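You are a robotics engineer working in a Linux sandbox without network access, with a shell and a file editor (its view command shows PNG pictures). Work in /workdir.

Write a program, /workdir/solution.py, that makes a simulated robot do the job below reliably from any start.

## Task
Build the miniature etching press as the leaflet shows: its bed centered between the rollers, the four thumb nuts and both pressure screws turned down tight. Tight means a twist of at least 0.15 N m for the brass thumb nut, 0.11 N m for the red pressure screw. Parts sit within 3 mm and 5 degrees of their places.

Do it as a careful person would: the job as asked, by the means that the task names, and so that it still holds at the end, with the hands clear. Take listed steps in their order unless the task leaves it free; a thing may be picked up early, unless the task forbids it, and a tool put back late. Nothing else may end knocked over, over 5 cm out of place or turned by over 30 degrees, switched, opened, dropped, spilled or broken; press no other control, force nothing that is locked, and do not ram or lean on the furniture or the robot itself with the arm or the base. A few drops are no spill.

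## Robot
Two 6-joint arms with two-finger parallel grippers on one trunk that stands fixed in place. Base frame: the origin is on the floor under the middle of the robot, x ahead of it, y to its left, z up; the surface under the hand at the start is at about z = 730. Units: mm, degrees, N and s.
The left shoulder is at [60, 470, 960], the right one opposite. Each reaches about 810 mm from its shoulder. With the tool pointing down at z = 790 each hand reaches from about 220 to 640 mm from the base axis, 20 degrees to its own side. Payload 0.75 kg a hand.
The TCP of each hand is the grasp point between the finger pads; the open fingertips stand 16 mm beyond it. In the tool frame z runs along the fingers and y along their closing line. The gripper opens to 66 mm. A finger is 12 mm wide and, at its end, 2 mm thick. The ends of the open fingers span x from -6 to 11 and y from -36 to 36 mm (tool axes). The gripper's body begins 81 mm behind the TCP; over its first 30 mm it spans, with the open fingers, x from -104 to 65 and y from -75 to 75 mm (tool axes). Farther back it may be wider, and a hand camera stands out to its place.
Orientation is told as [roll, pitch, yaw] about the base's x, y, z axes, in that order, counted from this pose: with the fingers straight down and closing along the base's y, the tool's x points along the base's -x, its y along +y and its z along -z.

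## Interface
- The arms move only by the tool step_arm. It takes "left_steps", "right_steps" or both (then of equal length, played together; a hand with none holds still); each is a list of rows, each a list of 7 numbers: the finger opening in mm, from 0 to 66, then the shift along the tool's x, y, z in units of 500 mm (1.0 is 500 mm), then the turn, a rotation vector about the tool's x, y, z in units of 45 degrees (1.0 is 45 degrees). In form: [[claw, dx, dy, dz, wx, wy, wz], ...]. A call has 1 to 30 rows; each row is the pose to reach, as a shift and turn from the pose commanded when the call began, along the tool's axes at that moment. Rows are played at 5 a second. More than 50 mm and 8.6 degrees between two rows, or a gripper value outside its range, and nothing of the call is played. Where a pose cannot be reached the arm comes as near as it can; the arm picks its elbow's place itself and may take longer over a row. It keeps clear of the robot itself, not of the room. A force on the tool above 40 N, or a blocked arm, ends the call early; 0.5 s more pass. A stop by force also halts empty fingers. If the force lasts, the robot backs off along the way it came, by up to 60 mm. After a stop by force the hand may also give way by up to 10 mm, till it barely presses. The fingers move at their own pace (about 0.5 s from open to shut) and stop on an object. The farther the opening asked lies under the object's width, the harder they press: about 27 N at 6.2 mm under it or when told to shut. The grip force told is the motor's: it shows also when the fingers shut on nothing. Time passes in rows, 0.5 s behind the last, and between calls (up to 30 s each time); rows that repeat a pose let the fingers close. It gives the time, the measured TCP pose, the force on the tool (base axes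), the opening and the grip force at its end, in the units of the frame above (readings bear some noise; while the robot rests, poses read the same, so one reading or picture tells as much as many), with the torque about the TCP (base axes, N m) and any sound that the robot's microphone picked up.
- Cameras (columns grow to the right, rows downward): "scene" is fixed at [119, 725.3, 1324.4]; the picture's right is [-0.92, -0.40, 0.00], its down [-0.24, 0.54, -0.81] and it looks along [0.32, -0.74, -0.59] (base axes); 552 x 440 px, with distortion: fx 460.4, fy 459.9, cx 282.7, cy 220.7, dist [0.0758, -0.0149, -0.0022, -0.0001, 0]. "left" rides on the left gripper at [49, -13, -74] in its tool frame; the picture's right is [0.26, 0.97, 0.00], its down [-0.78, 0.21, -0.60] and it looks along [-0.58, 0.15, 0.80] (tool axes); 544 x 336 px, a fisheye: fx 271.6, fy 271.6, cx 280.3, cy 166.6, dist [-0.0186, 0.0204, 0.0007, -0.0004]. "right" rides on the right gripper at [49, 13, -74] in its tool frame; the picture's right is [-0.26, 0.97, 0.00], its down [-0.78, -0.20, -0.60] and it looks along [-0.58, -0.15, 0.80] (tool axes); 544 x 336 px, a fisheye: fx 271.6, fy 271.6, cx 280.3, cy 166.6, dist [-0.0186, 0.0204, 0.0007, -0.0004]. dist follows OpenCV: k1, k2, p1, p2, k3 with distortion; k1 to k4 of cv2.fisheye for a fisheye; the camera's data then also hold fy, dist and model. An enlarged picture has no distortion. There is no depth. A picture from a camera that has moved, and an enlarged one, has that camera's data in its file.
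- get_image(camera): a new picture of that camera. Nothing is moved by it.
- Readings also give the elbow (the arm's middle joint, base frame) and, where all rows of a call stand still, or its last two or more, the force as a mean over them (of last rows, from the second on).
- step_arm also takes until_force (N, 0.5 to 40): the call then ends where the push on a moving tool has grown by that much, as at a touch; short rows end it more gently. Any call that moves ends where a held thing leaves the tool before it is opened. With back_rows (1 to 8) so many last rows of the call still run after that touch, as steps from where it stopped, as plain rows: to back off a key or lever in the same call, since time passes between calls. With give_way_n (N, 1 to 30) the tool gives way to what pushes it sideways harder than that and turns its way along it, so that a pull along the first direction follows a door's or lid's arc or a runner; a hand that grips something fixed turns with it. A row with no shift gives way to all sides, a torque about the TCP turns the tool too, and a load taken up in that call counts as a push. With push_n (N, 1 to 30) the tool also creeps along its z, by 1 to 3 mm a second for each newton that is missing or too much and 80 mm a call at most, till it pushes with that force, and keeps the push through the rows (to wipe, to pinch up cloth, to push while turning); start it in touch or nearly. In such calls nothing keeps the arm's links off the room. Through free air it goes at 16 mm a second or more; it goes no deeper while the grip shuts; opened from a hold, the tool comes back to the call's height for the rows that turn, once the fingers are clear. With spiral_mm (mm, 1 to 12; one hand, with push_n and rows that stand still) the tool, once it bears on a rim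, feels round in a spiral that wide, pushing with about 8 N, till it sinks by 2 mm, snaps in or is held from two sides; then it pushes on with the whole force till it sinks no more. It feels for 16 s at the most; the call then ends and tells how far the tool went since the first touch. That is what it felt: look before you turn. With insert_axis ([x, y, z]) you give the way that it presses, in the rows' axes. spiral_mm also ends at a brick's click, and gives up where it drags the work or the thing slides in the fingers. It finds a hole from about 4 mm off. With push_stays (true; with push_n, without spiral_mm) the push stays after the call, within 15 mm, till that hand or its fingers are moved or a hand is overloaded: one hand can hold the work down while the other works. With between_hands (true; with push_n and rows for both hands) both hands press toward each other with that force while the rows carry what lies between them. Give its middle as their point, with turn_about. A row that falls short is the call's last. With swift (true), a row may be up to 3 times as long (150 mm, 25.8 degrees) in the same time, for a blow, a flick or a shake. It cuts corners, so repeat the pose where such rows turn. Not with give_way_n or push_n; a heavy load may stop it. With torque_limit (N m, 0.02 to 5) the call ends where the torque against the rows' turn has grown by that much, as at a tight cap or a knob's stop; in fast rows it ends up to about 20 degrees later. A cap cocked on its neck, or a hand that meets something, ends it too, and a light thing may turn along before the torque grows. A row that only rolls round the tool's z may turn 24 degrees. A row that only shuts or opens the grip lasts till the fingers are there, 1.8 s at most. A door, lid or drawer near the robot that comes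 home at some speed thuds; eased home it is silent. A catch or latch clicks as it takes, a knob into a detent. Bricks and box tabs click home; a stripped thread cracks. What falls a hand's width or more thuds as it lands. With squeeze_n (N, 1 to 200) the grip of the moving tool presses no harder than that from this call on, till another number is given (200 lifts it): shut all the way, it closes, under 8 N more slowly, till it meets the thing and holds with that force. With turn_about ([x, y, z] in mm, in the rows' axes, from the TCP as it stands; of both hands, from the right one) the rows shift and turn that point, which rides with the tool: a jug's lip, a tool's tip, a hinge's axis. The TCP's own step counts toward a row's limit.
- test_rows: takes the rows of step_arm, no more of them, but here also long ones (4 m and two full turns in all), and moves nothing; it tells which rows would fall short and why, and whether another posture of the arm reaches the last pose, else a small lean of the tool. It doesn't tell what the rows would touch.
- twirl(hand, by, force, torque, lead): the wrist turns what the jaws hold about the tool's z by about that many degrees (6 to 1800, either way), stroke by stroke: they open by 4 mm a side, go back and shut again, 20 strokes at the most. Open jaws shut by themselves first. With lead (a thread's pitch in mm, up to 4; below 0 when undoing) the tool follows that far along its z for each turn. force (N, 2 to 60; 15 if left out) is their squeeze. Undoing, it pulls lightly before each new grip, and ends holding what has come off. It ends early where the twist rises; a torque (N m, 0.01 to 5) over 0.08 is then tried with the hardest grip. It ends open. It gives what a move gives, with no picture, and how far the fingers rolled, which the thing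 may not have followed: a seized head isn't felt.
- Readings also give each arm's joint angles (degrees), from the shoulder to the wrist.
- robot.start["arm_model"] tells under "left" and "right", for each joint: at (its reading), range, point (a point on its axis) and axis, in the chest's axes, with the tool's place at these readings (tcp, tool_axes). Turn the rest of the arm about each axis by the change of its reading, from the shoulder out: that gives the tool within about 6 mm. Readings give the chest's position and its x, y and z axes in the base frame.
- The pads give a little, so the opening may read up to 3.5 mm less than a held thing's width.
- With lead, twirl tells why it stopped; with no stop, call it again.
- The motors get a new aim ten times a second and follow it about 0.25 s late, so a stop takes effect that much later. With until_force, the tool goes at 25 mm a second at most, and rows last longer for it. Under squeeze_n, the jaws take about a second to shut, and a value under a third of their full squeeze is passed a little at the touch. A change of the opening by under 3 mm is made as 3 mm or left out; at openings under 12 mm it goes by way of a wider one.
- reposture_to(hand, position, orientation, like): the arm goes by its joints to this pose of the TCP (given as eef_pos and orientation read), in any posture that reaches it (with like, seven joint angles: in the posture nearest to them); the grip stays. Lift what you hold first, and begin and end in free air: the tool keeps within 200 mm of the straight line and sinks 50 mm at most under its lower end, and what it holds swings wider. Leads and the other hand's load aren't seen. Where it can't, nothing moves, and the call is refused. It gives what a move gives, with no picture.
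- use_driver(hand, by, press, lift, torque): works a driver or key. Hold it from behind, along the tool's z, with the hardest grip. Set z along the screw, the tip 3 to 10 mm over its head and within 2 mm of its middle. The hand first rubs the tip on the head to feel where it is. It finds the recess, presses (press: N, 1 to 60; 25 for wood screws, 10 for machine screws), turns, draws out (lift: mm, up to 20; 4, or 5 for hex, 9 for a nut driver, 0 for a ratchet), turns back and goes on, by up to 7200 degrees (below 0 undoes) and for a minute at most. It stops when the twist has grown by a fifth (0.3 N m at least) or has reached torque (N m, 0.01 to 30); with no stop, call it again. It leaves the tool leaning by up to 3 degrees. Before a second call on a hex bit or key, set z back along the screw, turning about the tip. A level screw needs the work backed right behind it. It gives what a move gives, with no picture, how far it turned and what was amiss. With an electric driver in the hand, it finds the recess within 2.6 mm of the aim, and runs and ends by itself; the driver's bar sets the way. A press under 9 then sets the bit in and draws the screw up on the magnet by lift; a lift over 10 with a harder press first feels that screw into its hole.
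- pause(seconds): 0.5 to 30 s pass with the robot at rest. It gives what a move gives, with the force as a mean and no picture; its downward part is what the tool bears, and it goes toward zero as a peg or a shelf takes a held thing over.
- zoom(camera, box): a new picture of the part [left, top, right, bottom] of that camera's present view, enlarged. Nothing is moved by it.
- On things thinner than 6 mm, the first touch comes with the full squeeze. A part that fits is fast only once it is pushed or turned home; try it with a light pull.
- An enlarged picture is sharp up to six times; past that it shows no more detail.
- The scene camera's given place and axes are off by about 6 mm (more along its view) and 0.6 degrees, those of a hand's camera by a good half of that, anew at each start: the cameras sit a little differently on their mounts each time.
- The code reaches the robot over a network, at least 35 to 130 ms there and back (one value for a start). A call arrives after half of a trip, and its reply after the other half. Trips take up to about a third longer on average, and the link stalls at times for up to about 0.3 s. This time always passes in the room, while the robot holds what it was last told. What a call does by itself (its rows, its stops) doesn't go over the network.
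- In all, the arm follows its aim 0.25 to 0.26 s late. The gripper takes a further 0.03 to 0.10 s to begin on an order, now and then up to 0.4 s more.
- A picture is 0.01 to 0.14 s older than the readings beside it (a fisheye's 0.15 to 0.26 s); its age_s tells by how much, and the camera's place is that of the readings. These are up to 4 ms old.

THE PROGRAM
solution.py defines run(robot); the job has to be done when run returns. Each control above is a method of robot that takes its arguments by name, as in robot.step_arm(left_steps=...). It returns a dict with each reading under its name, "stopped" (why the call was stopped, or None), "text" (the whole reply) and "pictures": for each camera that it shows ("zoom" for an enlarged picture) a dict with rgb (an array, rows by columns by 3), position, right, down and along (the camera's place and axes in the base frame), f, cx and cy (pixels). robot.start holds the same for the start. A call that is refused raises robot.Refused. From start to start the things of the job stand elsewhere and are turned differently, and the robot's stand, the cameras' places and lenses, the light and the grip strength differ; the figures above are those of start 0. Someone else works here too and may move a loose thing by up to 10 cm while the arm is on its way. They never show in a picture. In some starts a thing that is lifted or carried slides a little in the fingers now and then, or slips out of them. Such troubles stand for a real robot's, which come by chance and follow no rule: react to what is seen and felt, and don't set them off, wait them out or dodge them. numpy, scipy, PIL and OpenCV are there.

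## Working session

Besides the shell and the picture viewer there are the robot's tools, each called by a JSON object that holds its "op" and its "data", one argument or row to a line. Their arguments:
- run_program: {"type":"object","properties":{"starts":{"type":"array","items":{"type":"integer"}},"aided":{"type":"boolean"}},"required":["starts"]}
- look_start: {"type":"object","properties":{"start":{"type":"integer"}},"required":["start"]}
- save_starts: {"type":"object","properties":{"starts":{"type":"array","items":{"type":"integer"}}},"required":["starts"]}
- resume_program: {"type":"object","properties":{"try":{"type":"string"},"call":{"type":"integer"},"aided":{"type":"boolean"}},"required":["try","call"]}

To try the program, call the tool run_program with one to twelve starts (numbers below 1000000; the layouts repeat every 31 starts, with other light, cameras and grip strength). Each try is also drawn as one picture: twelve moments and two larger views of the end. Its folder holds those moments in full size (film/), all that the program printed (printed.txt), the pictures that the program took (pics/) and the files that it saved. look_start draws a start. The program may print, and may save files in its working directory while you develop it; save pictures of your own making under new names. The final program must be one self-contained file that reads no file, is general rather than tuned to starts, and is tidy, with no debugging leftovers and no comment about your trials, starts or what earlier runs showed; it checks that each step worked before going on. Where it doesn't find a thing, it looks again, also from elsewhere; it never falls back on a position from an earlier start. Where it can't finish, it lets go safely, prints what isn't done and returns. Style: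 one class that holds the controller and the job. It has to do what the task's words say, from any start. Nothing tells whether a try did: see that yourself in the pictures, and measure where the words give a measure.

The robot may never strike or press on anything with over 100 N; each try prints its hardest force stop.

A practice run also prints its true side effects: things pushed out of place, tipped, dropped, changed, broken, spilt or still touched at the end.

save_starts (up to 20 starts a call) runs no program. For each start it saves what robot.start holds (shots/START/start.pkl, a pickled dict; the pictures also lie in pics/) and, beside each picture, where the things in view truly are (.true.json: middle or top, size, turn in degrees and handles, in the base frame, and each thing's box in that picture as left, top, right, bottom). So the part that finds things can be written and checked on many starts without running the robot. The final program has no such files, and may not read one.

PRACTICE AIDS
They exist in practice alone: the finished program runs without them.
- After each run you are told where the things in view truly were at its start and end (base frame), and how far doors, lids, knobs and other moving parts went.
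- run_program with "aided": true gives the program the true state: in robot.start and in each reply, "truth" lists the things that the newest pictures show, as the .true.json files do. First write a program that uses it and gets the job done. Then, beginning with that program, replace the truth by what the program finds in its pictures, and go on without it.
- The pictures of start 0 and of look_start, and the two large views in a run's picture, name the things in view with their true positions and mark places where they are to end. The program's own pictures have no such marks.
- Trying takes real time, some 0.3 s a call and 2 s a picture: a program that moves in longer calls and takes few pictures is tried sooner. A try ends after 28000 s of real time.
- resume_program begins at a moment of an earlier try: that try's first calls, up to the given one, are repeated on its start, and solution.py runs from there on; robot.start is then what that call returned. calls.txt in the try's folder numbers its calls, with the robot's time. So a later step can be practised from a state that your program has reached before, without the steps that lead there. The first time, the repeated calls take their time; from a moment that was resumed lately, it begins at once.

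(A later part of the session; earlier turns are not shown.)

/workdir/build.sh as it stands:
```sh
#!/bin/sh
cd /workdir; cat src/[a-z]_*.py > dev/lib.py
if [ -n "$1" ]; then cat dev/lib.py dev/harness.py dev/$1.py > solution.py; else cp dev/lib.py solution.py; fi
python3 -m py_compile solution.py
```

```bash
cd /workdir; sed -n 150,332p src/b_shape.py
```

```text
def tip_shape(opening):
    """The tapering ends of both fingers, in the tool's axes."""
    pieces = []
    for side in (-1, 1):
        a, b = (finger_outline(up, -1.5 - .344 * up, 8.4 + .2 * up, side, opening) for up in (0, 42))
        window = [(finger_point(2.35, 18, side, opening, 0), finger_point(x, 42, side, opening, 0)) for x in (7.25, -6.05)]
        pieces.append(piece(a + b, [*zip(a, b), *window, (a[0], a[1]), (a[1], a[2])]))
    return join(*pieces)


@lru_cache(None)
def finger_shape(opening):
    levels = (42, -16, 17), (49, -18, 19), (56, -20, 26.5), (66, -23, 28.5), (80, -24, 17), (97, -22, 20)
    return join(tip_shape(opening), *(loft(finger_outline(*low, side, opening), finger_outline(*high, side, opening))
                                      for side in (-1, 1) for low, high in zip(levels, levels[1:])))


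@lru_cache(None)
def hand_shape(opening):
    """Fingers, their rail, the wrist, the camera and the housing opposite it."""
    return join(finger_shape(opening), block(-22, 22, -75, 75, -108, -81), block(-28, 28, -32, 32, -200, -108),
                block(40, 65, -23, 23, -94, -68), block(-104, -28, -28, 28, -155, -105))


def rest_shape():
    return join(block(-62, 62, -58, 58, 0, 6), *(block(-55, 55, y - 3, y + 3, 6, 20) for y in (-43, 43)),
                *(block(x - 3.9, x + 3.9, y - 3, y + 3, 20, 26.6) for x in (-43.6, -24.4, 24.4, 43.6) for y in (-43, 43)))


def screw_block_shape():
    return join(block(-50, 50, -18, 18, 0, BLOCK_TOP), *(ring((x, 0, BLOCK_TOP), 3.6) for x in (-26, 26)))


def grasps(point, width, turn=0, tilts=(0,), cost=0., lead=3.4, deep=0., skews=(0,), roll=0):
    """Tool poses in a thing's axes with the fingertips at a point, closing along its y axis turned by `turn`.

    Fingers that come askew turn the thing square as they shut.
    """
    tools = [shift(*point) @ rot('z', turn) @ rot('x', roll) @ rot('y', tilt) @ DOWN @ rot('z', flip) @ shift(-lead, 0, deep - 16)
             for tilt in tilts for flip in (0, 180)]
    return [Record(tool=rot('z', skew) @ tool, grip=inv(tool), width=width, opening=min(width + (14 if abs(skew) < 30 else 50), 66),
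                   skew=skew, cost=cost + abs(skew) / 3) for tool in tools for skew in skews]


def lying(height, axis='x', degrees=0.):
    return shift(z=height) @ rot(axis, degrees)


ALL_ROUND, HALF_TURN = range(0, 360, 10), [np.eye(4), rot('z', 180)]
SPINS, ROLLS = [rot('z', a) for a in range(0, 360, 15)], [rot('y', a) for a in ALL_ROUND]
LEANS, FROM_ABOVE, FROM_BELOW = (0, -10, 10, -20, 20), range(-50, 51, 10), range(130, 231, 10)
BY_THE_ENDS = grasps((0, 0, 6.5), 62, cost=25)

# The sorts of things. area: of its patch of colour in mm^2; middle: of that patch; alike: turns that leave it the same;
# rests: the ways it can lie, the usual one first; grasps: for putting it in place, the first also for turning it down;
# handles: only for moving it about;
# pinch: how far under its width the fingers shut to spin it; tight: the twist that it needs in N m.
FRAME = Record(name='frame', shape=frame_shape(), colour='blue', tint=.6, merit=.6, count=1, area=(9000, 60000), middle=(0, 0, 30),
               alike=HALF_TURN, rests=[lying(0)], grasps=[], handles=[])
LOWER = Record(name='lower bearing', shape=bearing_shape(8.9, 6.6, 5.4, 7.6, 13.8, 1), colour='brass', tint=.5, merit=.6, count=2,
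               area=(150, 1500), middle=(0, 0, 0), alike=HALF_TURN,
               rests=[lying(9), lying(9.5, 'x', 90), lying(14, 'y', 90), lying(9, 'x', 180)],
               grasps=grasps((0, 0, -5.5), 19, 0, (0, -10, 10)),
               handles=grasps((0, 0, -5), 19, 0, ALL_ROUND, skews=LEANS) + grasps((0, 7, 0), 27.8, 90, ALL_ROUND, 1, skews=LEANS))
UPPER = Record(name='upper bearing', shape=bearing_shape(10.9, 9.4, 5.55, 8.65, 16, -1), colour='grey', tint=.3, merit=.6, count=2,
               area=(200, 1700), middle=(0, 0, 0), alike=HALF_TURN,
               rests=[lying(11), lying(9.5, 'x', 90), lying(14, 'y', 90), lying(11, 'x', 180)],
               grasps=grasps((0, 0, 5), 19, 0, (0, -10, 10)),
               handles=grasps((0, 0, 5), 19, 0, ALL_ROUND, skews=LEANS) + grasps((0, 7, 0), 27.8, 90, ALL_ROUND, 1, skews=LEANS))
BRIDGE = Record(name='bridge', shape=bridge_shape(), colour='blue', tint=.6, merit=.6, count=2, area=(350, 2800), middle=(0, 0, 0),
                alike=HALF_TURN, rests=[lying(5), lying(8, 'x', 90), lying(8, 'x', 180)],
                grasps=grasps((0, 0, -1.5), 16, 0, (0, -10, 10)),
                handles=grasps((0, 0, 0), 16, 0, ALL_ROUND, skews=LEANS) + grasps((20, 0, 0), 16, 0, ALL_ROUND, .5)
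                + grasps((0, 0, 0), 16, 0, (-40, -30, 30, 40), skews=(-35, 35, -48, 48))
                + [grasp for x in (-17, 17) for grasp in grasps((x, -1.5, 0), 10, 0, FROM_ABOVE, roll=90)])
NUT = Record(name='thumb nut', shape=nut_shape(), colour='brass', tint=.6, merit=.45, count=4, area=(40, 800), middle=(0, 0, 0),
             alike=SPINS, rests=[lying(7), lying(8.8, 'x', 50), lying(9.7, 'x', 90), lying(7, 'x', 180)],
             grasps=grasps((0, 0, -1), 19.6, lead=1)[:1] + grasps((0, 0, 2), 19.6, 0, (10, 20, 30), 2, 2, 3),
             handles=grasps((0, 0, 2), 19.4, 0, ALL_ROUND, deep=3) + grasps((0, 0, .5), 19.4, 0, FROM_BELOW, 1, deep=2),
             pinch=5.5, tight=.15)
SCREW = Record(name='pressure screw', shape=screw_shape(), colour='red', tint=.5, merit=.45, count=2, area=(150, 1200), middle=(0, 0, 17),
               alike=SPINS, rests=[lying(28), lying(7.5, 'x', 73), lying(22, 'x', 180)],
               grasps=grasps((0, 0, 13), 25.6, lead=1)[:1] + grasps((0, 0, 16.5), 25.6, 0, (10, 20, 30), 2, 2, 4), pinch=4.3, tight=.11,
               handles=grasps((0, 0, 16.5), 25.4, 0, ALL_ROUND, deep=4.5) + grasps((0, 0, 18.5), 25.4, 0, ALL_ROUND, 3, deep=4)
               + grasps((0, -7, 17), 10, cost=10, roll=90) + grasps((0, 0, 6), 12, 0, FROM_BELOW, 5))
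WHEEL = Record(name='handwheel roller', shape=roller_shape(True), colour='red', tint=0., merit=.55, count=1, area=(300, 2200),
               middle=(0, -68, 0), alike=ROLLS, rests=[lying(15.6, 'x', -4.9)], cradle=-34,
               grasps=grasps((0, -4, -4), 26, 90, LEANS), handles=grasps((0, -4, -4), 26, 90, FROM_ABOVE, skews=LEANS) + BY_THE_ENDS)
ROLLER = Record(name='plain roller', shape=roller_shape(False), colour='grey', tint=0., merit=.6, count=1, area=(500, 3500),
                middle=(0, 0, 0), alike=ROLLS + [rot('z', 180) @ roll for roll in ROLLS], rests=[lying(13)], cradle=34,
                grasps=grasps((0, 0, -4), 26, 90, LEANS), handles=grasps((0, 0, -4), 26, 90, FROM_ABOVE, skews=LEANS) + BY_THE_ENDS)
BED = Record(name='bed', shape=join(block(-95, 95, -29, 29, -4, 4)), colour='orange', tint=.6, merit=.55, count=1, area=(5000, 16000),
             middle=(0, 0, 0), alike=HALF_TURN, rests=[lying(4)],
             grasps=grasps((53, 0, -1), 58, 0, (10, 20)) + grasps((85, 0, -1), 58, 0, (0, -10, 10, 20), 3),
             handles=[grasp for x in (0, 30, 55, 85) for grasp in grasps((x, 0, -1), 58, 0, FROM_ABOVE, x * x / 2000)])
REST = Record(name='roller rest', shape=rest_shape(), colour='wood', tint=.4, merit=.5, count=1, area=(2500, 20000), middle=(0, 0, 0),
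              alike=HALF_TURN, rests=HALF_TURN, grasps=grasps((0, 43, 12), 6, 0, FROM_ABOVE), handles=[])
BLOCK = Record(name='screw block', shape=screw_block_shape(), colour='wood', tint=.5, merit=.55, count=1, area=(900, 7000),
               middle=(0, 0, 15), alike=HALF_TURN, rests=[lying(0)], grasps=[], handles=[])
ROLLERS = WHEEL, ROLLER
KINDS = FRAME, BED, BRIDGE, LOWER, UPPER, NUT, SCREW, WHEEL, ROLLER, BLOCK, REST


def seats(kind, places, height, entry, drop=0., slack=(2.4, 2.4, 2.4)):
    """Places in the frame's axes. A part first meets the frame at the height `entry`, is lowered till `drop` above its
    place, and counts as seated when seen within `slack` of it."""
    return [Record(kind=kind, pose=shift(x, y, height), entry=entry - height, drop=drop, slack=slack) for x, y in places]


MIDDLE, SIDES, STUDS = [(0, 0)], [(0, -42), (0, 42)], [(30, 42), (-30, 42), (30, -42), (-30, -42)]
LAID = (seats(LOWER, SIDES, 26.9, 91.2) + seats(WHEEL, MIDDLE, 29.6, 49) + seats(BED, MIDDLE, 47.2, 51.3, slack=(1.8, 2.4, 2.4))
        + seats(ROLLER, MIDDLE, 64.2, 66, 1, (3, 1.5, 7)) + seats(UPPER, SIDES, 67.6, 93.2, 12) + seats(BRIDGE, SIDES, 87.2, 109))
BED_SEAT, ROLLER_SEAT, FIRST_UPPER = LAID[3:6]
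ROLLER_TOP = TABLE + 77.2
SCREWED = seats(NUT, STUDS, 99.1, 111, 7, (3, 3, 4)) + seats(SCREW, SIDES, 101, 117.2, 6.5, (3, 3, 5.3))
HOLES = seats(SCREW, [(-26, 0), (26, 0)], 28, 44, 1)
TOPPLING = {BRIDGE.name: [lying(9.1, 'x', 42), lying(10.4, 'x', 128)], SCREW.name: [lying(16.5, 'x', 100)]}
PRESSES = grasps((0, 0, 10.9), 0, 0, (0, -10, 10)) + grasps((0, 0, 10.9), 0, 90, (0, -10, 10))
PLATFORM = join(block(-100, 185, -700, 700, 600, 843))


def a_thing(kind, pose, host=None):
    """A thing on the table, or one that rides on a host and has its pose given in the host's axes."""
    return Record(kind=kind, shape=kind.shape, pose=host.pose @ pose if host else pose, host=host, seat=pose if host else None, done=False)


def laden(rollers):
    """The shape of the rest with these rollers on it."""
    return join(REST.shape, *(roller_shape(roller.kind is WHEEL, roller.seat) for roller in rollers))


def seat_on_rest(rest, roller):
    """A roller's pose on the rest, from theirs in a camera's axes.

    Its bevels make it look a hundredth farther off than it is, and across both rails it can lie no lower than in a cradle.
    """
    seat = inv(rest) @ placed(roller, .99 * roller[:3, 3])
    across = abs(seat[0, 3]) < 55 and 54 * abs(seat[1, 1]) - abs(seat[1, 3]) > 40
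    sight = (inv(rest) - seat)[:3, 3]
    return shift(*sight * across * max(CRADLE - seat[2, 3], 0) / sight[2]) @ seat


def is_movable(thing):
    return bool(thing.kind.handles) and not thing.host


def can_tumble(kind):
    return len(kind.rests) > 2


def home_side(kind):
    """The side whose arm usually handles that kind."""
    return 1 if kind in (LOWER, UPPER, BRIDGE, BED) else -1


def wrist_reach(frame, seat, side):
    """How far from its shoulder the wrist of an upright hand is over a seat."""
    return norm(apply(frame @ seat.pose, [0, 0, seat.entry + HAND + 15]) - shoulder(side))


def nearest_alike(kind, pose, other):
    """Of the poses that put a thing just where `pose` does, the one turned most like `other`."""
    if kind.alike is SPINS:
        return aligned(placed(other, pose[:3, 3]), UP, pose[:3, 2])
    if kind in ROLLERS:
        way = pose[:3, 1] * (np.sign(pose[:3, 1] @ other[:3, 1]) if kind is ROLLER else 1)
        return aligned(placed(other, pose[:3, 3]), [0, 1, 0], way)
    return max((pose @ turn for turn in kind.alike), key=lambda p: np.trace(p[:3, :3].T @ other[:3, :3]))


def difference(kind, pose, other):
    """How far apart two poses of a thing are, in mm and degrees."""
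    way = untwist(inv(nearest_alike(kind, pose, other)) @ other)
    return norm(way[:3]), norm(way[3:])


def is_home(pose, seat):
    """Whether a part with this pose in the frame's axes is in its place; the plain roller has to be so at both ends."""
    off = np.abs((pose - seat.pose)[:3, 3])
    if seat.kind is ROLLER:
        off[0] += 42 * abs(pose[0, 1])
    return np.linalg.norm(off / seat.slack, 4) < 1 and difference(seat.kind, pose, seat.pose)[1] < 3.5
```

```bash
cd /workdir; ./build.sh; awk 'length>140' solution.py; cp solution.py dev/final_066.py; wc solution.py
```

```text
  2058  13815 111260 solution.py
```

{"op": "run_program", "data": {
  "starts": [200,201,202,203,204,205,206,207,209,210,214,216]
}}

```text
start 200: the program ran to its end; ended at 1940 s after 1307 calls; force stops 0; side effects: none; picture: runs/066_start200/film.png
truly, at the start (base frame, mm): handwheel roller middle [415.0, -108.0, 755.0], turned -93.0 degrees; miniature press bed middle [449.0, 260.0, 734.0], turned -97.0 degrees; plain steel roller middle [484.0, -102.0, 755.0], turned -93.0 degrees; brass lower bearing middle [562.0, -19.0, 739.0], turned 61.0 degrees; black upper bearing middle [244.0, 203.0, 741.0], turned -141.0 degrees; press bridge middle [429.0, 444.0, 736.0], turned -27.0 degrees; brass lower bearing middle [720.0, 297.0, 739.0], turned 130.0 degrees; black upper bearing middle [234.0, 18.0, 741.0], turned -31.0 degrees; press bridge middle [295.0, 360.0, 736.0], turned 140.0 degrees; brass thumb nut middle [272.0, -37.0, 737.0], turned -81.0 degrees; brass thumb nut middle [293.0, -107.0, 737.0], turned 19.0 degrees; red pressure screw middle [473.0, -230.0, 758.0], turned -65.0 degrees; brass thumb nut middle [354.0, -193.0, 737.0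], turned -59.0 degrees; brass thumb nut middle [222.0, -96.0, 737.0], turned -86.0 degrees; red pressure screw middle [495.0, -277.0, 758.0], turned -65.0 degrees; miniature press frame middle [415.0, 80.0, 782.0], turned -90.0 degrees
truly, at the end (base frame, mm): handwheel roller middle [312.0, 45.0, 760.0], turned -86.0 degrees; miniature press bed middle [311.0, 56.0, 777.0], turned -86.0 degrees; plain steel roller middle [311.0, 56.0, 794.0], turned -86.0 degrees; brass lower bearing middle [314.0, 13.0, 757.0], turned -86.0 degrees; black upper bearing middle [308.0, 97.0, 797.0], turned 95.0 degrees; press bridge middle [308.0, 97.0, 818.0], turned -86.0 degrees; brass lower bearing middle [308.0, 97.0, 757.0], turned 94.0 degrees; black upper bearing middle [314.0, 13.0, 797.0], turned 94.0 degrees; press bridge middle [314.0, 13.0, 818.0], turned 94.0 degrees; brass thumb nut middle [338.0, 99.0, 829.0], turned 119.0 degrees; brass thumb nut middle [284.0, 11.0, 829.0], turned 15.0 degrees; red pressure screw middle [308.0, 97.0, 831.0], turned -45.0 degrees; brass thumb nut middle [344.0, 16.0, 829.0], turned 10.0 degrees; brass thumb nut middle [278.0, 95.0, 829.0], turned 39.0 degrees; red pressure screw middle [314.0, 13.0, 831.0], turned 6.0 degrees; screw block middle [484.0, -253.0, 741.0], turned -64.0 degrees
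Setback: stopped in row 8 (right hand): the held thing left the tool; the commanded pose is now the measured one.

start 201: the program ran to its end; ended at 1719 s after 1058 calls; force stops 0; side effects: none; picture: runs/066_start201/film.png
truly, at the start (base frame, mm): handwheel roller middle [503.0, -116.0, 755.0], turned -78.0 degrees; miniature press bed middle [416.0, 201.0, 734.0], turned -88.0 degrees; plain steel roller middle [567.0, -93.0, 755.0], turned -78.0 degrees; brass lower bearing middle [689.0, 288.0, 739.0], turned 81.0 degrees; black upper bearing middle [295.0, 69.0, 741.0], turned 52.0 degrees; press bridge middle [446.0, 274.0, 736.0], turned -74.0 degrees; brass lower bearing middle [415.0, 399.0, 739.0], turned -142.0 degrees; black upper bearing middle [277.0, 241.0, 741.0], turned -57.0 degrees; press bridge middle [672.0, 417.0, 736.0], turned -94.0 degrees; brass thumb nut middle [263.0, 4.0, 737.0], turned -114.0 degrees; brass thumb nut middle [420.0, -42.0, 737.0], turned -127.0 degrees; red pressure screw middle [543.0, -246.0, 758.0], turned -104.0 degrees; brass thumb nut middle [415.0, -181.0, 737.0], turned -78.0 degrees; brass thumb nut middle [364.0, -134.0, 737.0], turned -63.0 degrees; red pressure screw middle [530.0, -297.0, 758.0], turned -104.0 degrees; miniature press frame middle [465.0, 80.0, 782.0], turned -90.0 degrees
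truly, at the end (base frame, mm): handwheel roller middle [316.0, -25.0, 760.0], turned -86.0 degrees; miniature press bed middle [315.0, -15.0, 777.0], turned -85.0 degrees; plain steel roller middle [316.0, -16.0, 794.0], turned -86.0 degrees; brass lower bearing middle [312.0, 27.0, 757.0], turned -86.0 degrees; black upper bearing middle [312.0, 26.0, 797.0], turned 94.0 degrees; press bridge middle [319.0, -58.0, 818.0], turned -85.0 degrees; brass lower bearing middle [319.0, -57.0, 757.0], turned 94.0 degrees; black upper bearing middle [319.0, -57.0, 797.0], turned 94.0 degrees; press bridge middle [312.0, 26.0, 818.0], turned -86.0 degrees; brass thumb nut middle [349.0, -55.0, 829.0], turned -56.0 degrees; brass thumb nut middle [289.0, -60.0, 829.0], turned -124.0 degrees; red pressure screw middle [312.0, 26.0, 831.0], turned 144.0 degrees; brass thumb nut middle [282.0, 24.0, 829.0], turned -178.0 degrees; brass thumb nut middle [342.0, 29.0, 829.0], turned 94.0 degrees; red pressure screw middle [319.0, -58.0, 831.0], turned -27.0 degrees; screw block middle [537.0, -272.0, 741.0], turned -104.0 degrees
Setback: there is no room for the fingers.
Setback: the upper bearing isn't down in its place.

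start 202: the program ran to its end; ended at 1611 s after 985 calls; force stops 0; side effects: none; picture: runs/066_start202/film.png
truly, at the start (base frame, mm): handwheel roller middle [495.0, -195.0, 755.0], turned -77.0 degrees; miniature press bed middle [563.0, 165.0, 734.0], turned 33.0 degrees; plain steel roller middle [559.0, -170.0, 755.0], turned -77.0 degrees; brass lower bearing middle [361.0, -58.0, 739.0], turned 11.0 degrees; black upper bearing middle [638.0, 311.0, 741.0], turned -79.0 degrees; press bridge middle [385.0, -110.0, 736.0], turned 97.0 degrees; brass lower bearing middle [442.0, 264.0, 739.0], turned 7.0 degrees; black upper bearing middle [443.0, 132.0, 741.0], turned -60.0 degrees; press bridge middle [490.0, 380.0, 736.0], turned 67.0 degrees; brass thumb nut middle [318.0, -47.0, 737.0], turned -127.0 degrees; brass thumb nut middle [389.0, -152.0, 737.0], turned -95.0 degrees; red pressure screw middle [480.0, -336.0, 758.0], turned -96.0 degrees; brass thumb nut middle [319.0, -191.0, 737.0], turned -87.0 degrees; brass thumb nut middle [414.0, -208.0, 737.0], turned -118.0 degrees; red pressure screw middle [475.0, -388.0, 758.0], turned -96.0 degrees; miniature press frame middle [515.0, -20.0, 782.0], turned -90.0 degrees
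truly, at the end (base frame, mm): handwheel roller middle [311.0, -28.0, 759.0], turned -90.0 degrees; miniature press bed middle [311.0, -18.0, 776.0], turned 90.0 degrees; plain steel roller middle [310.0, -19.0, 792.0], turned -90.0 degrees; black upper bearing middle [311.0, 24.0, 796.0], turned -90.0 degrees; press bridge middle [310.0, -60.0, 817.0], turned 90.0 degrees; brass lower bearing middle [311.0, 23.0, 756.0], turned 90.0 degrees; black upper bearing middle [311.0, -60.0, 796.0], turned -90.0 degrees; press bridge middle [311.0, 24.0, 817.0], turned 90.0 degrees; brass thumb nut middle [340.0, -60.0, 828.0], turned -72.0 degrees; brass thumb nut middle [340.0, 24.0, 828.0], turned 60.0 degrees; red pressure screw middle [310.0, 24.0, 830.0], turned 162.0 degrees; brass thumb nut middle [280.0, 24.0, 827.0], turned 176.0 degrees; brass thumb nut middle [280.0, -60.0, 827.0], turned -96.0 degrees; red pressure screw middle [310.0, -60.0, 830.0], turned -19.0 degrees; screw block middle [478.0, -362.0, 741.0], turned -95.0 degrees; roller rest middle [521.0, -178.0, 743.0], turned -77.0 degrees
Setback: the thumb nut is not where it was.

start 203: the program ran to its end; ended at 1574 s after 1033 calls; force stops 0; side effects: none; picture: runs/066_start203/film.png
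truly, at the start (base frame, mm): handwheel roller middle [513.0, -171.0, 755.0], turned -90.0 degrees; miniature press bed middle [534.0, 159.0, 734.0], turned -91.0 degrees; plain steel roller middle [581.0, -161.0, 755.0], turned -90.0 degrees; brass lower bearing middle [658.0, 262.0, 739.0], turned 102.0 degrees; black upper bearing middle [594.0, 2.0, 741.0], turned 168.0 degrees; press bridge middle [528.0, 292.0, 736.0], turned 85.0 degrees; brass lower bearing middle [391.0, 267.0, 739.0], turned 175.0 degrees; black upper bearing middle [332.0, 78.0, 741.0], turned 12.0 degrees; press bridge middle [346.0, 354.0, 736.0], turned -85.0 degrees; brass thumb nut middle [289.0, -74.0, 737.0], turned -62.0 degrees; brass thumb nut middle [361.0, -156.0, 737.0], turned -106.0 degrees; red pressure screw middle [451.0, -321.0, 758.0], turned -103.0 degrees; brass thumb nut middle [270.0, -185.0, 737.0], turned 24.0 degrees; brass thumb nut middle [365.0, -249.0, 737.0], turned -122.0 degrees; red pressure screw middle [440.0, -372.0, 758.0], turned -103.0 degrees; roller rest middle [546.0, -159.0, 743.0], turned -90.0 degrees
truly, at the end (base frame, mm): handwheel roller middle [317.0, -28.0, 760.0], turned -85.0 degrees; miniature press bed middle [315.0, -19.0, 777.0], turned -85.0 degrees; plain steel roller middle [315.0, -19.0, 794.0], turned -85.0 degrees; brass lower bearing middle [312.0, 23.0, 757.0], turned 95.0 degrees; black upper bearing middle [312.0, 23.0, 797.0], turned 95.0 degrees; press bridge middle [319.0, -61.0, 818.0], turned 95.0 degrees; brass lower bearing middle [319.0, -61.0, 757.0], turned -85.0 degrees; black upper bearing middle [319.0, -60.0, 797.0], turned 94.0 degrees; press bridge middle [312.0, 23.0, 818.0], turned -85.0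 degrees; brass thumb nut middle [349.0, -58.0, 829.0], turned -5.0 degrees; brass thumb nut middle [342.0, 26.0, 829.0], turned 57.0 degrees; red pressure screw middle [312.0, 23.0, 831.0], turned 155.0 degrees; brass thumb nut middle [282.0, 21.0, 829.0], turned -88.0 degrees; brass thumb nut middle [289.0, -63.0, 829.0], turned -96.0 degrees; red pressure screw middle [319.0, -61.0, 831.0], turned -26.0 degrees; screw block middle [446.0, -346.0, 741.0], turned -102.0 degrees

start 204: the program ran to its end; ended at 2047 s after 1351 calls; force stops 0; side effects: none; picture: runs/066_start204/film.png
truly, at the start (base frame, mm): handwheel roller middle [449.0, -106.0, 755.0], turned -63.0 degrees; miniature press bed middle [414.0, 252.0, 734.0], turned -101.0 degrees; plain steel roller middle [505.0, -66.0, 755.0], turned -63.0 degrees; brass lower bearing middle [335.0, 377.0, 739.0], turned -129.0 degrees; black upper bearing middle [275.0, 174.0, 741.0], turned -155.0 degrees; press bridge middle [621.0, 395.0, 736.0], turned -75.0 degrees; brass lower bearing middle [551.0, 291.0, 739.0], turned -5.0 degrees; black upper bearing middle [416.0, 485.0, 741.0], turned 173.0 degrees; press bridge middle [439.0, 373.0, 736.0], turned -135.0 degrees; brass thumb nut middle [306.0, -47.0, 737.0], turned -121.0 degrees; brass thumb nut middle [215.0, -85.0, 737.0], turned -94.0 degrees; red pressure screw middle [452.0, -254.0, 758.0], turned -76.0 degrees; brass thumb nut middle [345.0, -137.0, 737.0], turned -108.0 degrees; brass thumb nut middle [351.0, -201.0, 737.0], turned -59.0 degrees; red pressure screw middle [464.0, -305.0, 758.0], turned -76.0 degrees; miniature press frame middle [415.0, 80.0, 782.0], turned -90.0 degrees
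truly, at the end (base frame, mm): handwheel roller middle [308.0, 45.0, 760.0], turned -86.0 degrees; miniature press bed middle [307.0, 55.0, 777.0], turned -86.0 degrees; plain steel roller middle [307.0, 55.0, 794.0], turned -86.0 degrees; brass lower bearing middle [305.0, 98.0, 757.0], turned -86.0 degrees; black upper bearing middle [310.0, 14.0, 797.0], turned -86.0 degrees; press bridge middle [305.0, 97.0, 818.0], turned -86.0 degrees; brass lower bearing middle [311.0, 14.0, 757.0], turned 94.0 degrees; black upper bearing middle [305.0, 97.0, 797.0], turned 94.0 degrees; press bridge middle [310.0, 14.0, 818.0], turned -86.0 degrees; brass thumb nut middle [281.0, 12.0, 829.0], turned 53.0 degrees; brass thumb nut middle [335.0, 100.0, 829.0], turned -50.0 degrees; red pressure screw middle [305.0, 97.0, 831.0], turned -60.0 degrees; brass thumb nut middle [275.0, 96.0, 829.0], turned -138.0 degrees; brass thumb nut middle [341.0, 16.0, 829.0], turned 8.0 degrees; screw block middle [458.0, -280.0, 741.0], turned -76.0 degrees; miniature press frame middle [308.0, 56.0, 782.0], turned -86.0 degrees
Setback: stopped in row 3 (left hand): the held thing left the tool; the commanded pose is now the measured one.

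start 205: the program ran to its end; ended at 2063 s after 2001 calls; force stops 0; side effects: none; picture: runs/066_start205/film.png
truly, at the start (base frame, mm): handwheel roller middle [571.0, -124.0, 755.0], turned -97.0 degrees; miniature press bed middle [510.0, 218.0, 734.0], turned -71.0 degrees; plain steel roller middle [639.0, -122.0, 755.0], turned -97.0 degrees; brass lower bearing middle [550.0, 417.0, 739.0], turned -67.0 degrees; black upper bearing middle [663.0, 381.0, 741.0], turned -59.0 degrees; press bridge middle [446.0, 366.0, 736.0], turned 93.0 degrees; brass lower bearing middle [607.0, 326.0, 739.0], turned -1.0 degrees; black upper bearing middle [690.0, 285.0, 741.0], turned 43.0 degrees; press bridge middle [354.0, 158.0, 736.0], turned 137.0 degrees; brass thumb nut middle [351.0, 88.0, 737.0], turned -77.0 degrees; brass thumb nut middle [436.0, -18.0, 737.0], turned 46.0 degrees; red pressure screw middle [460.0, -170.0, 739.0], turned -35.0 degrees; brass thumb nut middle [372.0, -127.0, 737.0], turned -70.0 degrees; brass thumb nut middle [351.0, -220.0, 737.0], turned -68.0 degrees; red pressure screw middle [466.0, -267.0, 758.0], turned -84.0 degrees; screw block middle [464.0, -241.0, 741.0], turned -85.0 degrees
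truly, at the end (base frame, mm): handwheel roller middle [316.0, -22.0, 759.0], turned -87.0 degrees; miniature press bed middle [314.0, -13.0, 776.0], turned -87.0 degrees; plain steel roller middle [315.0, -14.0, 793.0], turned -87.0 degrees; brass lower bearing middle [313.0, 29.0, 756.0], turned -87.0 degrees; press bridge middle [446.0, 366.0, 736.0], turned 93.0 degrees; black upper bearing middle [742.0, 232.0, 740.0], turned 88.0 degrees; press bridge middle [456.0, 463.0, 736.0], turned -90.0 degrees; brass thumb nut middle [501.0, -378.0, 737.0], turned -127.0 degrees; brass thumb nut middle [436.0, -18.0, 737.0], turned 46.0 degrees; red pressure screw middle [460.0, -170.0, 739.0], turned -35.0 degrees; brass thumb nut middle [372.0, -127.0, 737.0], turned -70.0 degrees; brass thumb nut middle [351.0, -220.0, 737.0], turned -68.0 degrees; red pressure screw middle [466.0, -267.0, 758.0], turned -84.0 degrees; screw block middle [464.0, -241.0, 741.0], turned -85.0 degrees
Setback: the plain roller isn't down in its place.
Setback: stopped (left hand): the held thing left the tool; the commanded pose is now the measured one.
Setback: no upper bearing can be found.
Setback: no upper bearing can be found.
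Setback: no upper bearing can be found.
Setback: no upper bearing can be found.
Setback: no upper bearing can be found.
Setback: no upper bearing can be found.
Setback: no upper bearing can be found.
Setback: no upper bearing can be found.
Setback: no upper bearing can be found.
Setback: no upper bearing can be found.
Setback: no upper bearing can be found.
Stopped: no upper bearing can be found. Not done: put in the upper bearing; put in the bridge; put in the bridge; check the bed; turn down a thumb nut; turn down a thumb nut; turn down a thumb nut; turn down a thumb nut; turn down a pressure screw; turn down a pressure screw.

start 206: the program ran to its end; ended at 3963 s after 3474 calls; force stops 0; side effects: ep nut01 on the floor; picture: runs/066_start206/film.png
truly, at the start (base frame, mm): handwheel roller middle [504.0, -91.0, 755.0], turned -104.0 degrees; miniature press bed middle [389.0, 250.0, 734.0], turned -100.0 degrees; plain steel roller middle [572.0, -98.0, 755.0], turned -104.0 degrees; brass lower bearing middle [340.0, 374.0, 739.0], turned 38.0 degrees; black upper bearing middle [564.0, 381.0, 741.0], turned -131.0 degrees; press bridge middle [442.0, 409.0, 736.0], turned -95.0 degrees; brass lower bearing middle [574.0, 241.0, 739.0], turned 172.0 degrees; black upper bearing middle [630.0, 189.0, 741.0], turned 61.0 degrees; press bridge middle [453.0, 355.0, 736.0], turned -99.0 degrees; brass thumb nut middle [418.0, -99.0, 737.0], turned 178.0 degrees; brass thumb nut middle [375.0, -17.0, 737.0], turned -77.0 degrees; red pressure screw middle [546.0, -211.0, 739.0], turned 171.0 degrees; brass thumb nut middle [311.0, -92.0, 737.0], turned 50.0 degrees; brass thumb nut middle [379.0, -139.0, 737.0], turned -57.0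 degrees; red pressure screw middle [504.0, -316.0, 758.0], turned -100.0 degrees; miniature press frame middle [465.0, 80.0, 782.0], turned -90.0 degrees
truly, at the end (base frame, mm): handwheel roller middle [311.0, -19.0, 760.0], turned -86.0 degrees; miniature press bed middle [311.0, -11.0, 777.0], turned 94.0 degrees; plain steel roller middle [310.0, -10.0, 794.0], turned -86.0 degrees; brass lower bearing middle [308.0, 32.0, 757.0], turned 94.0 degrees; black upper bearing middle [313.0, -52.0, 797.0], turned -86.0 degrees; press bridge middle [307.0, 31.0, 818.0], turned -86.0 degrees; brass lower bearing middle [313.0, -53.0, 757.0], turned -86.0 degrees; black upper bearing middle [307.0, 31.0, 797.0], turned 94.0 degrees; press bridge middle [312.0, -53.0, 818.0], turned -86.0 degrees; brass thumb nut middle [337.0, 33.0, 829.0], turned -19.0 degrees; brass thumb nut middle [-51.0, -1379.0, 10.0], turned -175.0 degrees; red pressure screw middle [546.0, -211.0, 739.0], turned 171.0 degrees; brass thumb nut middle [343.0, -50.0, 829.0], turned 72.0 degrees; brass thumb nut middle [277.0, 29.0, 829.0], turned -158.0 degrees; red pressure screw middle [504.0, -316.0, 758.0], turned -100.0 degrees; screw block middle [509.0, -291.0, 741.0], turned -100.0 degrees
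Setback: there is no room for the fingers.
Setback: stopped (right hand): the held thing left the tool; the commanded pose is now the measured one.
Setback: the thumb nut is not where it was.
Setback: the thumb nut is not where it was.
Setback: the thumb nut is not where it was.
Setback: the thumb nut is not where it was.
Setback: no thumb nut can be found.
Setback: no thumb nut can be found.
Setback: no thumb nut can be found.
Setback: no thumb nut can be found.
Setback: no thumb nut can be found.
Setback: no thumb nut can be found.
Setback: no thumb nut can be found.
Setback: no thumb nut can be found.
Setback: no thumb nut can be found.
Setback: no thumb nut can be found.
Setback: no thumb nut can be found.
Setback: no thumb nut can be found.
Stopped: no thumb nut can be found. Not done: turn down a thumb nut; turn down a pressure screw; turn down a pressure screw.

start 207: the program ran to its end; ended at 1847 s after 1204 calls; force stops 0; side effects: none; picture: runs/066_start207/film.png
truly, at the start (base frame, mm): handwheel roller middle [445.0, -156.0, 755.0], turned -90.0 degrees; miniature press bed middle [427.0, 219.0, 734.0], turned -105.0 degrees; plain steel roller middle [513.0, -147.0, 755.0], turned -90.0 degrees; brass lower bearing middle [415.0, -55.0, 739.0], turned -78.0 degrees; black upper bearing middle [531.0, 437.0, 741.0], turned -170.0 degrees; press bridge middle [273.0, 245.0, 736.0], turned -40.0 degrees; brass lower bearing middle [563.0, 346.0, 739.0], turned -170.0 degrees; black upper bearing middle [472.0, 441.0, 741.0], turned -6.0 degrees; press bridge middle [430.0, 351.0, 736.0], turned -166.0 degrees; brass thumb nut middle [255.0, -25.0, 737.0], turned 99.0 degrees; brass thumb nut middle [249.0, -90.0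, 737.0], turned -60.0 degrees; red pressure screw middle [389.0, -205.0, 739.0], turned -48.0 degrees; brass thumb nut middle [308.0, -144.0, 737.0], turned -56.0 degrees; brass thumb nut middle [243.0, -141.0, 737.0], turned -42.0 degrees; red pressure screw middle [488.0, -320.0, 758.0], turned -80.0 degrees; miniature press frame middle [415.0, 80.0, 782.0], turned -90.0 degrees
truly, at the end (base frame, mm): handwheel roller middle [326.0, -25.0, 760.0], turned -85.0 degrees; miniature press bed middle [324.0, -14.0, 777.0], turned -86.0 degrees; plain steel roller middle [325.0, -14.0, 794.0], turned -86.0 degrees; brass lower bearing middle [329.0, -56.0, 757.0], turned -85.0 degrees; black upper bearing middle [328.0, -56.0, 797.0], turned 95.0 degrees; press bridge middle [328.0, -57.0, 818.0], turned 95.0 degrees; brass lower bearing middle [321.0, 28.0, 757.0], turned -85.0 degrees; black upper bearing middle [322.0, 27.0, 797.0], turned -86.0 degrees; press bridge middle [321.0, 27.0, 818.0], turned -85.0 degrees; brass thumb nut middle [358.0, -53.0, 829.0], turned 45.0 degrees; brass thumb nut middle [299.0, -59.0, 829.0], turned -163.0 degrees; red pressure screw middle [321.0, 27.0, 831.0], turned -74.0 degrees; brass thumb nut middle [351.0, 30.0, 829.0], turned 92.0 degrees; brass thumb nut middle [291.0, 25.0, 829.0], turned 101.0 degrees; red pressure screw middle [328.0, -57.0, 831.0], turned 1.0 degrees; screw block middle [484.0, -294.0, 741.0], turned -80.0 degrees
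Setback: there is no room for the fingers.
Setback: the thumb nut is not where it was.
Setback: stopped in row 8 (left hand): the held thing left the tool; the commanded pose is now the measured one.

start 209: the program ran to its end; ended at 1870 s after 1224 calls; force stops 0; side effects: none; picture: runs/066_start209/film.png
truly, at the start (base frame, mm): handwheel roller middle [505.0, -46.0, 755.0], turned -77.0 degrees; miniature press bed middle [534.0, 289.0, 734.0], turned -81.0 degrees; plain steel roller middle [569.0, -22.0, 755.0], turned -77.0 degrees; brass lower bearing middle [462.0, 373.0, 739.0], turned -161.0 degrees; black upper bearing middle [624.0, 135.0, 741.0], turned 136.0 degrees; press bridge middle [346.0, 422.0, 736.0], turned -144.0 degrees; brass lower bearing middle [623.0, 209.0, 739.0], turned 102.0 degrees; black upper bearing middle [300.0, 351.0, 741.0], turned 80.0 degrees; press bridge middle [539.0, 416.0, 736.0], turned -160.0 degrees; brass thumb nut middle [383.0, -19.0, 737.0], turned 126.0 degrees; brass thumb nut middle [320.0, -2.0, 737.0], turned -40.0 degrees; red pressure screw middle [486.0, -213.0, 758.0], turned -52.0 degrees; brass thumb nut middle [343.0, -64.0, 737.0], turned -58.0 degrees; brass thumb nut middle [266.0, -82.0, 737.0], turned -99.0 degrees; red pressure screw middle [518.0, -254.0, 758.0], turned -52.0 degrees; miniature press frame middle [465.0, 130.0, 782.0], turned -90.0 degrees
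truly, at the end (base frame, mm): handwheel roller middle [325.0, -29.0, 760.0], turned -85.0 degrees; miniature press bed middle [325.0, -20.0, 777.0], turned -85.0 degrees; plain steel roller middle [323.0, -20.0, 794.0], turned -85.0 degrees; brass lower bearing middle [320.0, 22.0, 757.0], turned -85.0 degrees; black upper bearing middle [320.0, 22.0, 797.0], turned -85.0 degrees; press bridge middle [320.0, 22.0, 818.0], turned -85.0 degrees; brass lower bearing middle [327.0, -62.0, 757.0], turned 94.0 degrees; black upper bearing middle [327.0, -62.0, 797.0], turned -85.0 degrees; press bridge middle [327.0, -62.0, 818.0], turned -85.0 degrees; brass thumb nut middle [290.0, 19.0, 829.0], turned 20.0 degrees; brass thumb nut middle [357.0, -59.0, 829.0], turned 7.0 degrees; red pressure screw middle [320.0, 22.0, 831.0], turned -169.0 degrees; brass thumb nut middle [297.0, -64.0, 829.0], turned -67.0 degrees; brass thumb nut middle [350.0, 25.0, 829.0], turned 22.0 degrees; red pressure screw middle [327.0, -62.0, 831.0], turned 13.0 degrees; screw block middle [502.0, -232.0, 741.0], turned -53.0 degrees
Setback: there is no room for the fingers.
Setback: there is no room for the fingers.
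Setback: the thumb nut is not where it was.
Setback: stopped in row 7 (left hand): the held thing left the tool; the commanded pose is now the measured one.
Setback: the upper bearing isn't down in its place.

start 210: the program ran to its end; ended at 1937 s after 1251 calls; force stops 0; side effects: none; picture: runs/066_start210/film.png
truly, at the start (base frame, mm): handwheel roller middle [627.0, -179.0, 755.0], turned -67.0 degrees; miniature press bed middle [550.0, 184.0, 734.0], turned -87.0 degrees; plain steel roller middle [685.0, -143.0, 755.0], turned -67.0 degrees; brass lower bearing middle [668.0, 251.0, 739.0], turned -118.0 degrees; black upper bearing middle [714.0, 363.0, 741.0], turned -88.0 degrees; press bridge middle [414.0, 99.0, 736.0], turned 23.0 degrees; brass lower bearing middle [465.0, 265.0, 739.0], turned -158.0 degrees; black upper bearing middle [647.0, 355.0, 741.0], turned -139.0 degrees; press bridge middle [395.0, 18.0, 736.0], turned 73.0 degrees; brass thumb nut middle [422.0, -81.0, 737.0], turned -151.0 degrees; brass thumb nut middle [369.0, -38.0, 737.0], turned -92.0 degrees; red pressure screw middle [553.0, -320.0, 758.0], turned -114.0 degrees; brass thumb nut middle [507.0, -85.0, 737.0], turned -67.0 degrees; brass thumb nut middle [495.0, -185.0, 737.0], turned -93.0 degrees; red pressure screw middle [533.0, -367.0, 758.0], turned -114.0 degrees; miniature press frame middle [565.0, 30.0, 782.0], turned -90.0 degrees
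truly, at the end (base frame, mm): handwheel roller middle [363.0, 19.0, 759.0], turned -84.0 degrees; miniature press bed middle [363.0, 27.0, 776.0], turned -84.0 degrees; plain steel roller middle [362.0, 27.0, 793.0], turned 96.0 degrees; brass lower bearing middle [358.0, 70.0, 756.0], turned -84.0 degrees; black upper bearing middle [358.0, 69.0, 796.0], turned 96.0 degrees; press bridge middle [358.0, 69.0, 817.0], turned 96.0 degrees; black upper bearing middle [367.0, -14.0, 796.0], turned -84.0 degrees; press bridge middle [366.0, -14.0, 817.0], turned 97.0 degrees; brass thumb nut middle [387.0, 73.0, 828.0], turned -122.0 degrees; brass thumb nut middle [396.0, -10.0, 828.0], turned -29.0 degrees; red pressure screw middle [358.0, 69.0, 830.0], turned -97.0 degrees; brass thumb nut middle [327.0, 66.0, 827.0], turned -101.0 degrees; brass thumb nut middle [337.0, -17.0, 827.0], turned -71.0 degrees; red pressure screw middle [366.0, -14.0, 830.0], turned -34.0 degrees; screw block middle [543.0, -343.0, 741.0], turned -114.0 degrees
Setback: the fingers met something.

start 214: the program ran to its end; ended at 1907 s after 1198 calls; force stops 0; side effects: none; picture: runs/066_start214/film.png
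truly, at the start (base frame, mm): handwheel roller middle [563.0, -209.0, 755.0], turned -108.0 degrees; miniature press bed middle [617.0, 95.0, 734.0], turned -91.0 degrees; plain steel roller middle [631.0, -220.0, 755.0], turned -108.0 degrees; brass lower bearing middle [432.0, -64.0, 739.0], turned 52.0 degrees; black upper bearing middle [681.0, 185.0, 741.0], turned -7.0 degrees; press bridge middle [544.0, 301.0, 736.0], turned 144.0 degrees; brass lower bearing middle [390.0, 168.0, 739.0], turned 159.0 degrees; black upper bearing middle [610.0, 266.0, 741.0], turned -120.0 degrees; press bridge middle [508.0, 178.0, 736.0], turned 105.0 degrees; brass thumb nut middle [456.0, -113.0, 737.0], turned -102.0 degrees; brass thumb nut middle [490.0, -182.0, 737.0], turned 19.0 degrees; red pressure screw middle [626.0, -343.0, 758.0], turned -102.0 degrees; brass thumb nut middle [403.0, -149.0, 737.0], turned -106.0 degrees; brass thumb nut middle [378.0, -204.0, 737.0], turned -73.0 degrees; red pressure screw middle [615.0, -394.0, 758.0], turned -102.0 degrees; roller rest middle [599.0, -207.0, 743.0], turned -108.0 degrees
truly, at the end (base frame, mm): handwheel roller middle [356.0, 13.0, 758.0], turned -90.0 degrees; miniature press bed middle [355.0, 22.0, 776.0], turned -90.0 degrees; plain steel roller middle [355.0, 21.0, 792.0], turned -90.0 degrees; black upper bearing middle [355.0, 63.0, 796.0], turned 90.0 degrees; press bridge middle [354.0, 63.0, 817.0], turned 90.0 degrees; brass lower bearing middle [356.0, 64.0, 756.0], turned -90.0 degrees; black upper bearing middle [355.0, -21.0, 796.0], turned -90.0 degrees; press bridge middle [355.0, -21.0, 817.0], turned 90.0 degrees; brass thumb nut middle [385.0, 63.0, 828.0], turned -83.0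 degrees; brass thumb nut middle [325.0, 63.0, 827.0], turned -3.0 degrees; red pressure screw middle [354.0, 63.0, 830.0], turned -91.0 degrees; brass thumb nut middle [324.0, -21.0, 827.0], turned 3.0 degrees; brass thumb nut middle [384.0, -21.0, 828.0], turned -10.0 degrees; red pressure screw middle [354.0, -21.0, 830.0], turned 27.0 degrees; screw block middle [621.0, -369.0, 741.0], turned -102.0 degrees; roller rest middle [595.0, -207.0, 743.0], turned -108.0 degrees
Setback: the upper bearing isn't down in its place.
Setback: stopped in row 4 (right hand): the held thing left the tool; the commanded pose is now the measured one.
Setback: stopped in row 4 (right hand): the held thing left the tool; the commanded pose is now the measured one.

start 216: the program ran to its end; ended at 1912 s after 1257 calls; force stops 0; side effects: none; picture: runs/066_start216/film.png
truly, at the start (base frame, mm): handwheel roller middle [569.0, -89.0, 755.0], turned -91.0 degrees; miniature press bed middle [483.0, 301.0, 734.0], turned -59.0 degrees; plain steel roller middle [637.0, -80.0, 755.0], turned -91.0 degrees; brass lower bearing middle [528.0, 418.0, 739.0], turned -101.0 degrees; black upper bearing middle [351.0, 354.0, 741.0], turned -2.0 degrees; press bridge middle [434.0, 527.0, 736.0], turned 89.0 degrees; brass lower bearing middle [618.0, 264.0, 739.0], turned -164.0 degrees; black upper bearing middle [369.0, 452.0, 741.0], turned 92.0 degrees; press bridge middle [639.0, 367.0, 736.0], turned 54.0 degrees; brass thumb nut middle [495.0, -33.0, 737.0], turned -102.0 degrees; brass thumb nut middle [481.0, 28.0, 737.0], turned -121.0 degrees; red pressure screw middle [516.0, -103.0, 739.0], turned 114.0 degrees; brass thumb nut middle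 [371.0, -121.0, 737.0], turned 76.0 degrees; brass thumb nut middle [438.0, -44.0, 737.0], turned -169.0 degrees; red pressure screw middle [495.0, -296.0, 739.0], turned 75.0 degrees; miniature press frame middle [515.0, 130.0, 782.0], turned -90.0 degrees
truly, at the end (base frame, mm): handwheel roller middle [316.0, -28.0, 759.0], turned -80.0 degrees; miniature press bed middle [315.0, -19.0, 776.0], turned 100.0 degrees; plain steel roller middle [314.0, -20.0, 793.0], turned -80.0 degrees; brass lower bearing middle [308.0, 22.0, 756.0], turned -80.0 degrees; black upper bearing middle [321.0, -61.0, 796.0], turned -80.0 degrees; press bridge middle [306.0, 23.0, 817.0], turned 100.0 degrees; brass lower bearing middle [322.0, -60.0, 756.0], turned -80.0 degrees; black upper bearing middle [307.0, 22.0, 796.0], turned 100.0 degrees; press bridge middle [321.0, -60.0, 817.0], turned 100.0 degrees; brass thumb nut middle [291.0, -65.0, 827.0], turned -89.0 degrees; brass thumb nut middle [336.0, 28.0, 828.0], turned 167.0 degrees; red pressure screw middle [306.0, 23.0, 830.0], turned 43.0 degrees; brass thumb nut middle [277.0, 18.0, 827.0], turned -16.0 degrees; brass thumb nut middle [350.0, -55.0, 829.0], turned -59.0 degrees; red pressure screw middle [321.0, -60.0, 830.0], turned 55.0 degrees; screw block middle [485.0, -136.0, 741.0], turned -84.0 degrees
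Setback: stopped in row 2 (left hand): the held thing left the tool; the commanded pose is now the measured one.
Setback: the frame's way isn't clear.
Setback: there is no room for the fingers.
Setback: the upper bearing isn't down in its place.
Setback: the thumb nut is not where it was.
```

```bash
cd /workdir; ls runs/066_start205 runs/066_start205/pics | head -20; grep -n "left the tool" runs/066_start*/calls.txt | cut -c1-260; sed -n 1,8p runs/066_start205/calls.txt | cut -c1-250
```

```text
runs/066_start205:
calls.txt
film
film.png
pics
printed.txt
solution.py

runs/066_start205/pics:
000_left.json
000_left.png
000_right.json
000_right.png
000_scene.json
000_scene.png
004_zoom.json
004_zoom.png
009_left.json
009_left.png
010_left.json
1 1.3 s reposture_to
2 3.0 s reposture_to
3 4.0 s step_arm
4 4.1 s zoom
5 5.2 s step_arm
6 6.8 s reposture_to
7 7.8 s step_arm
8 7.9 s get_image
```

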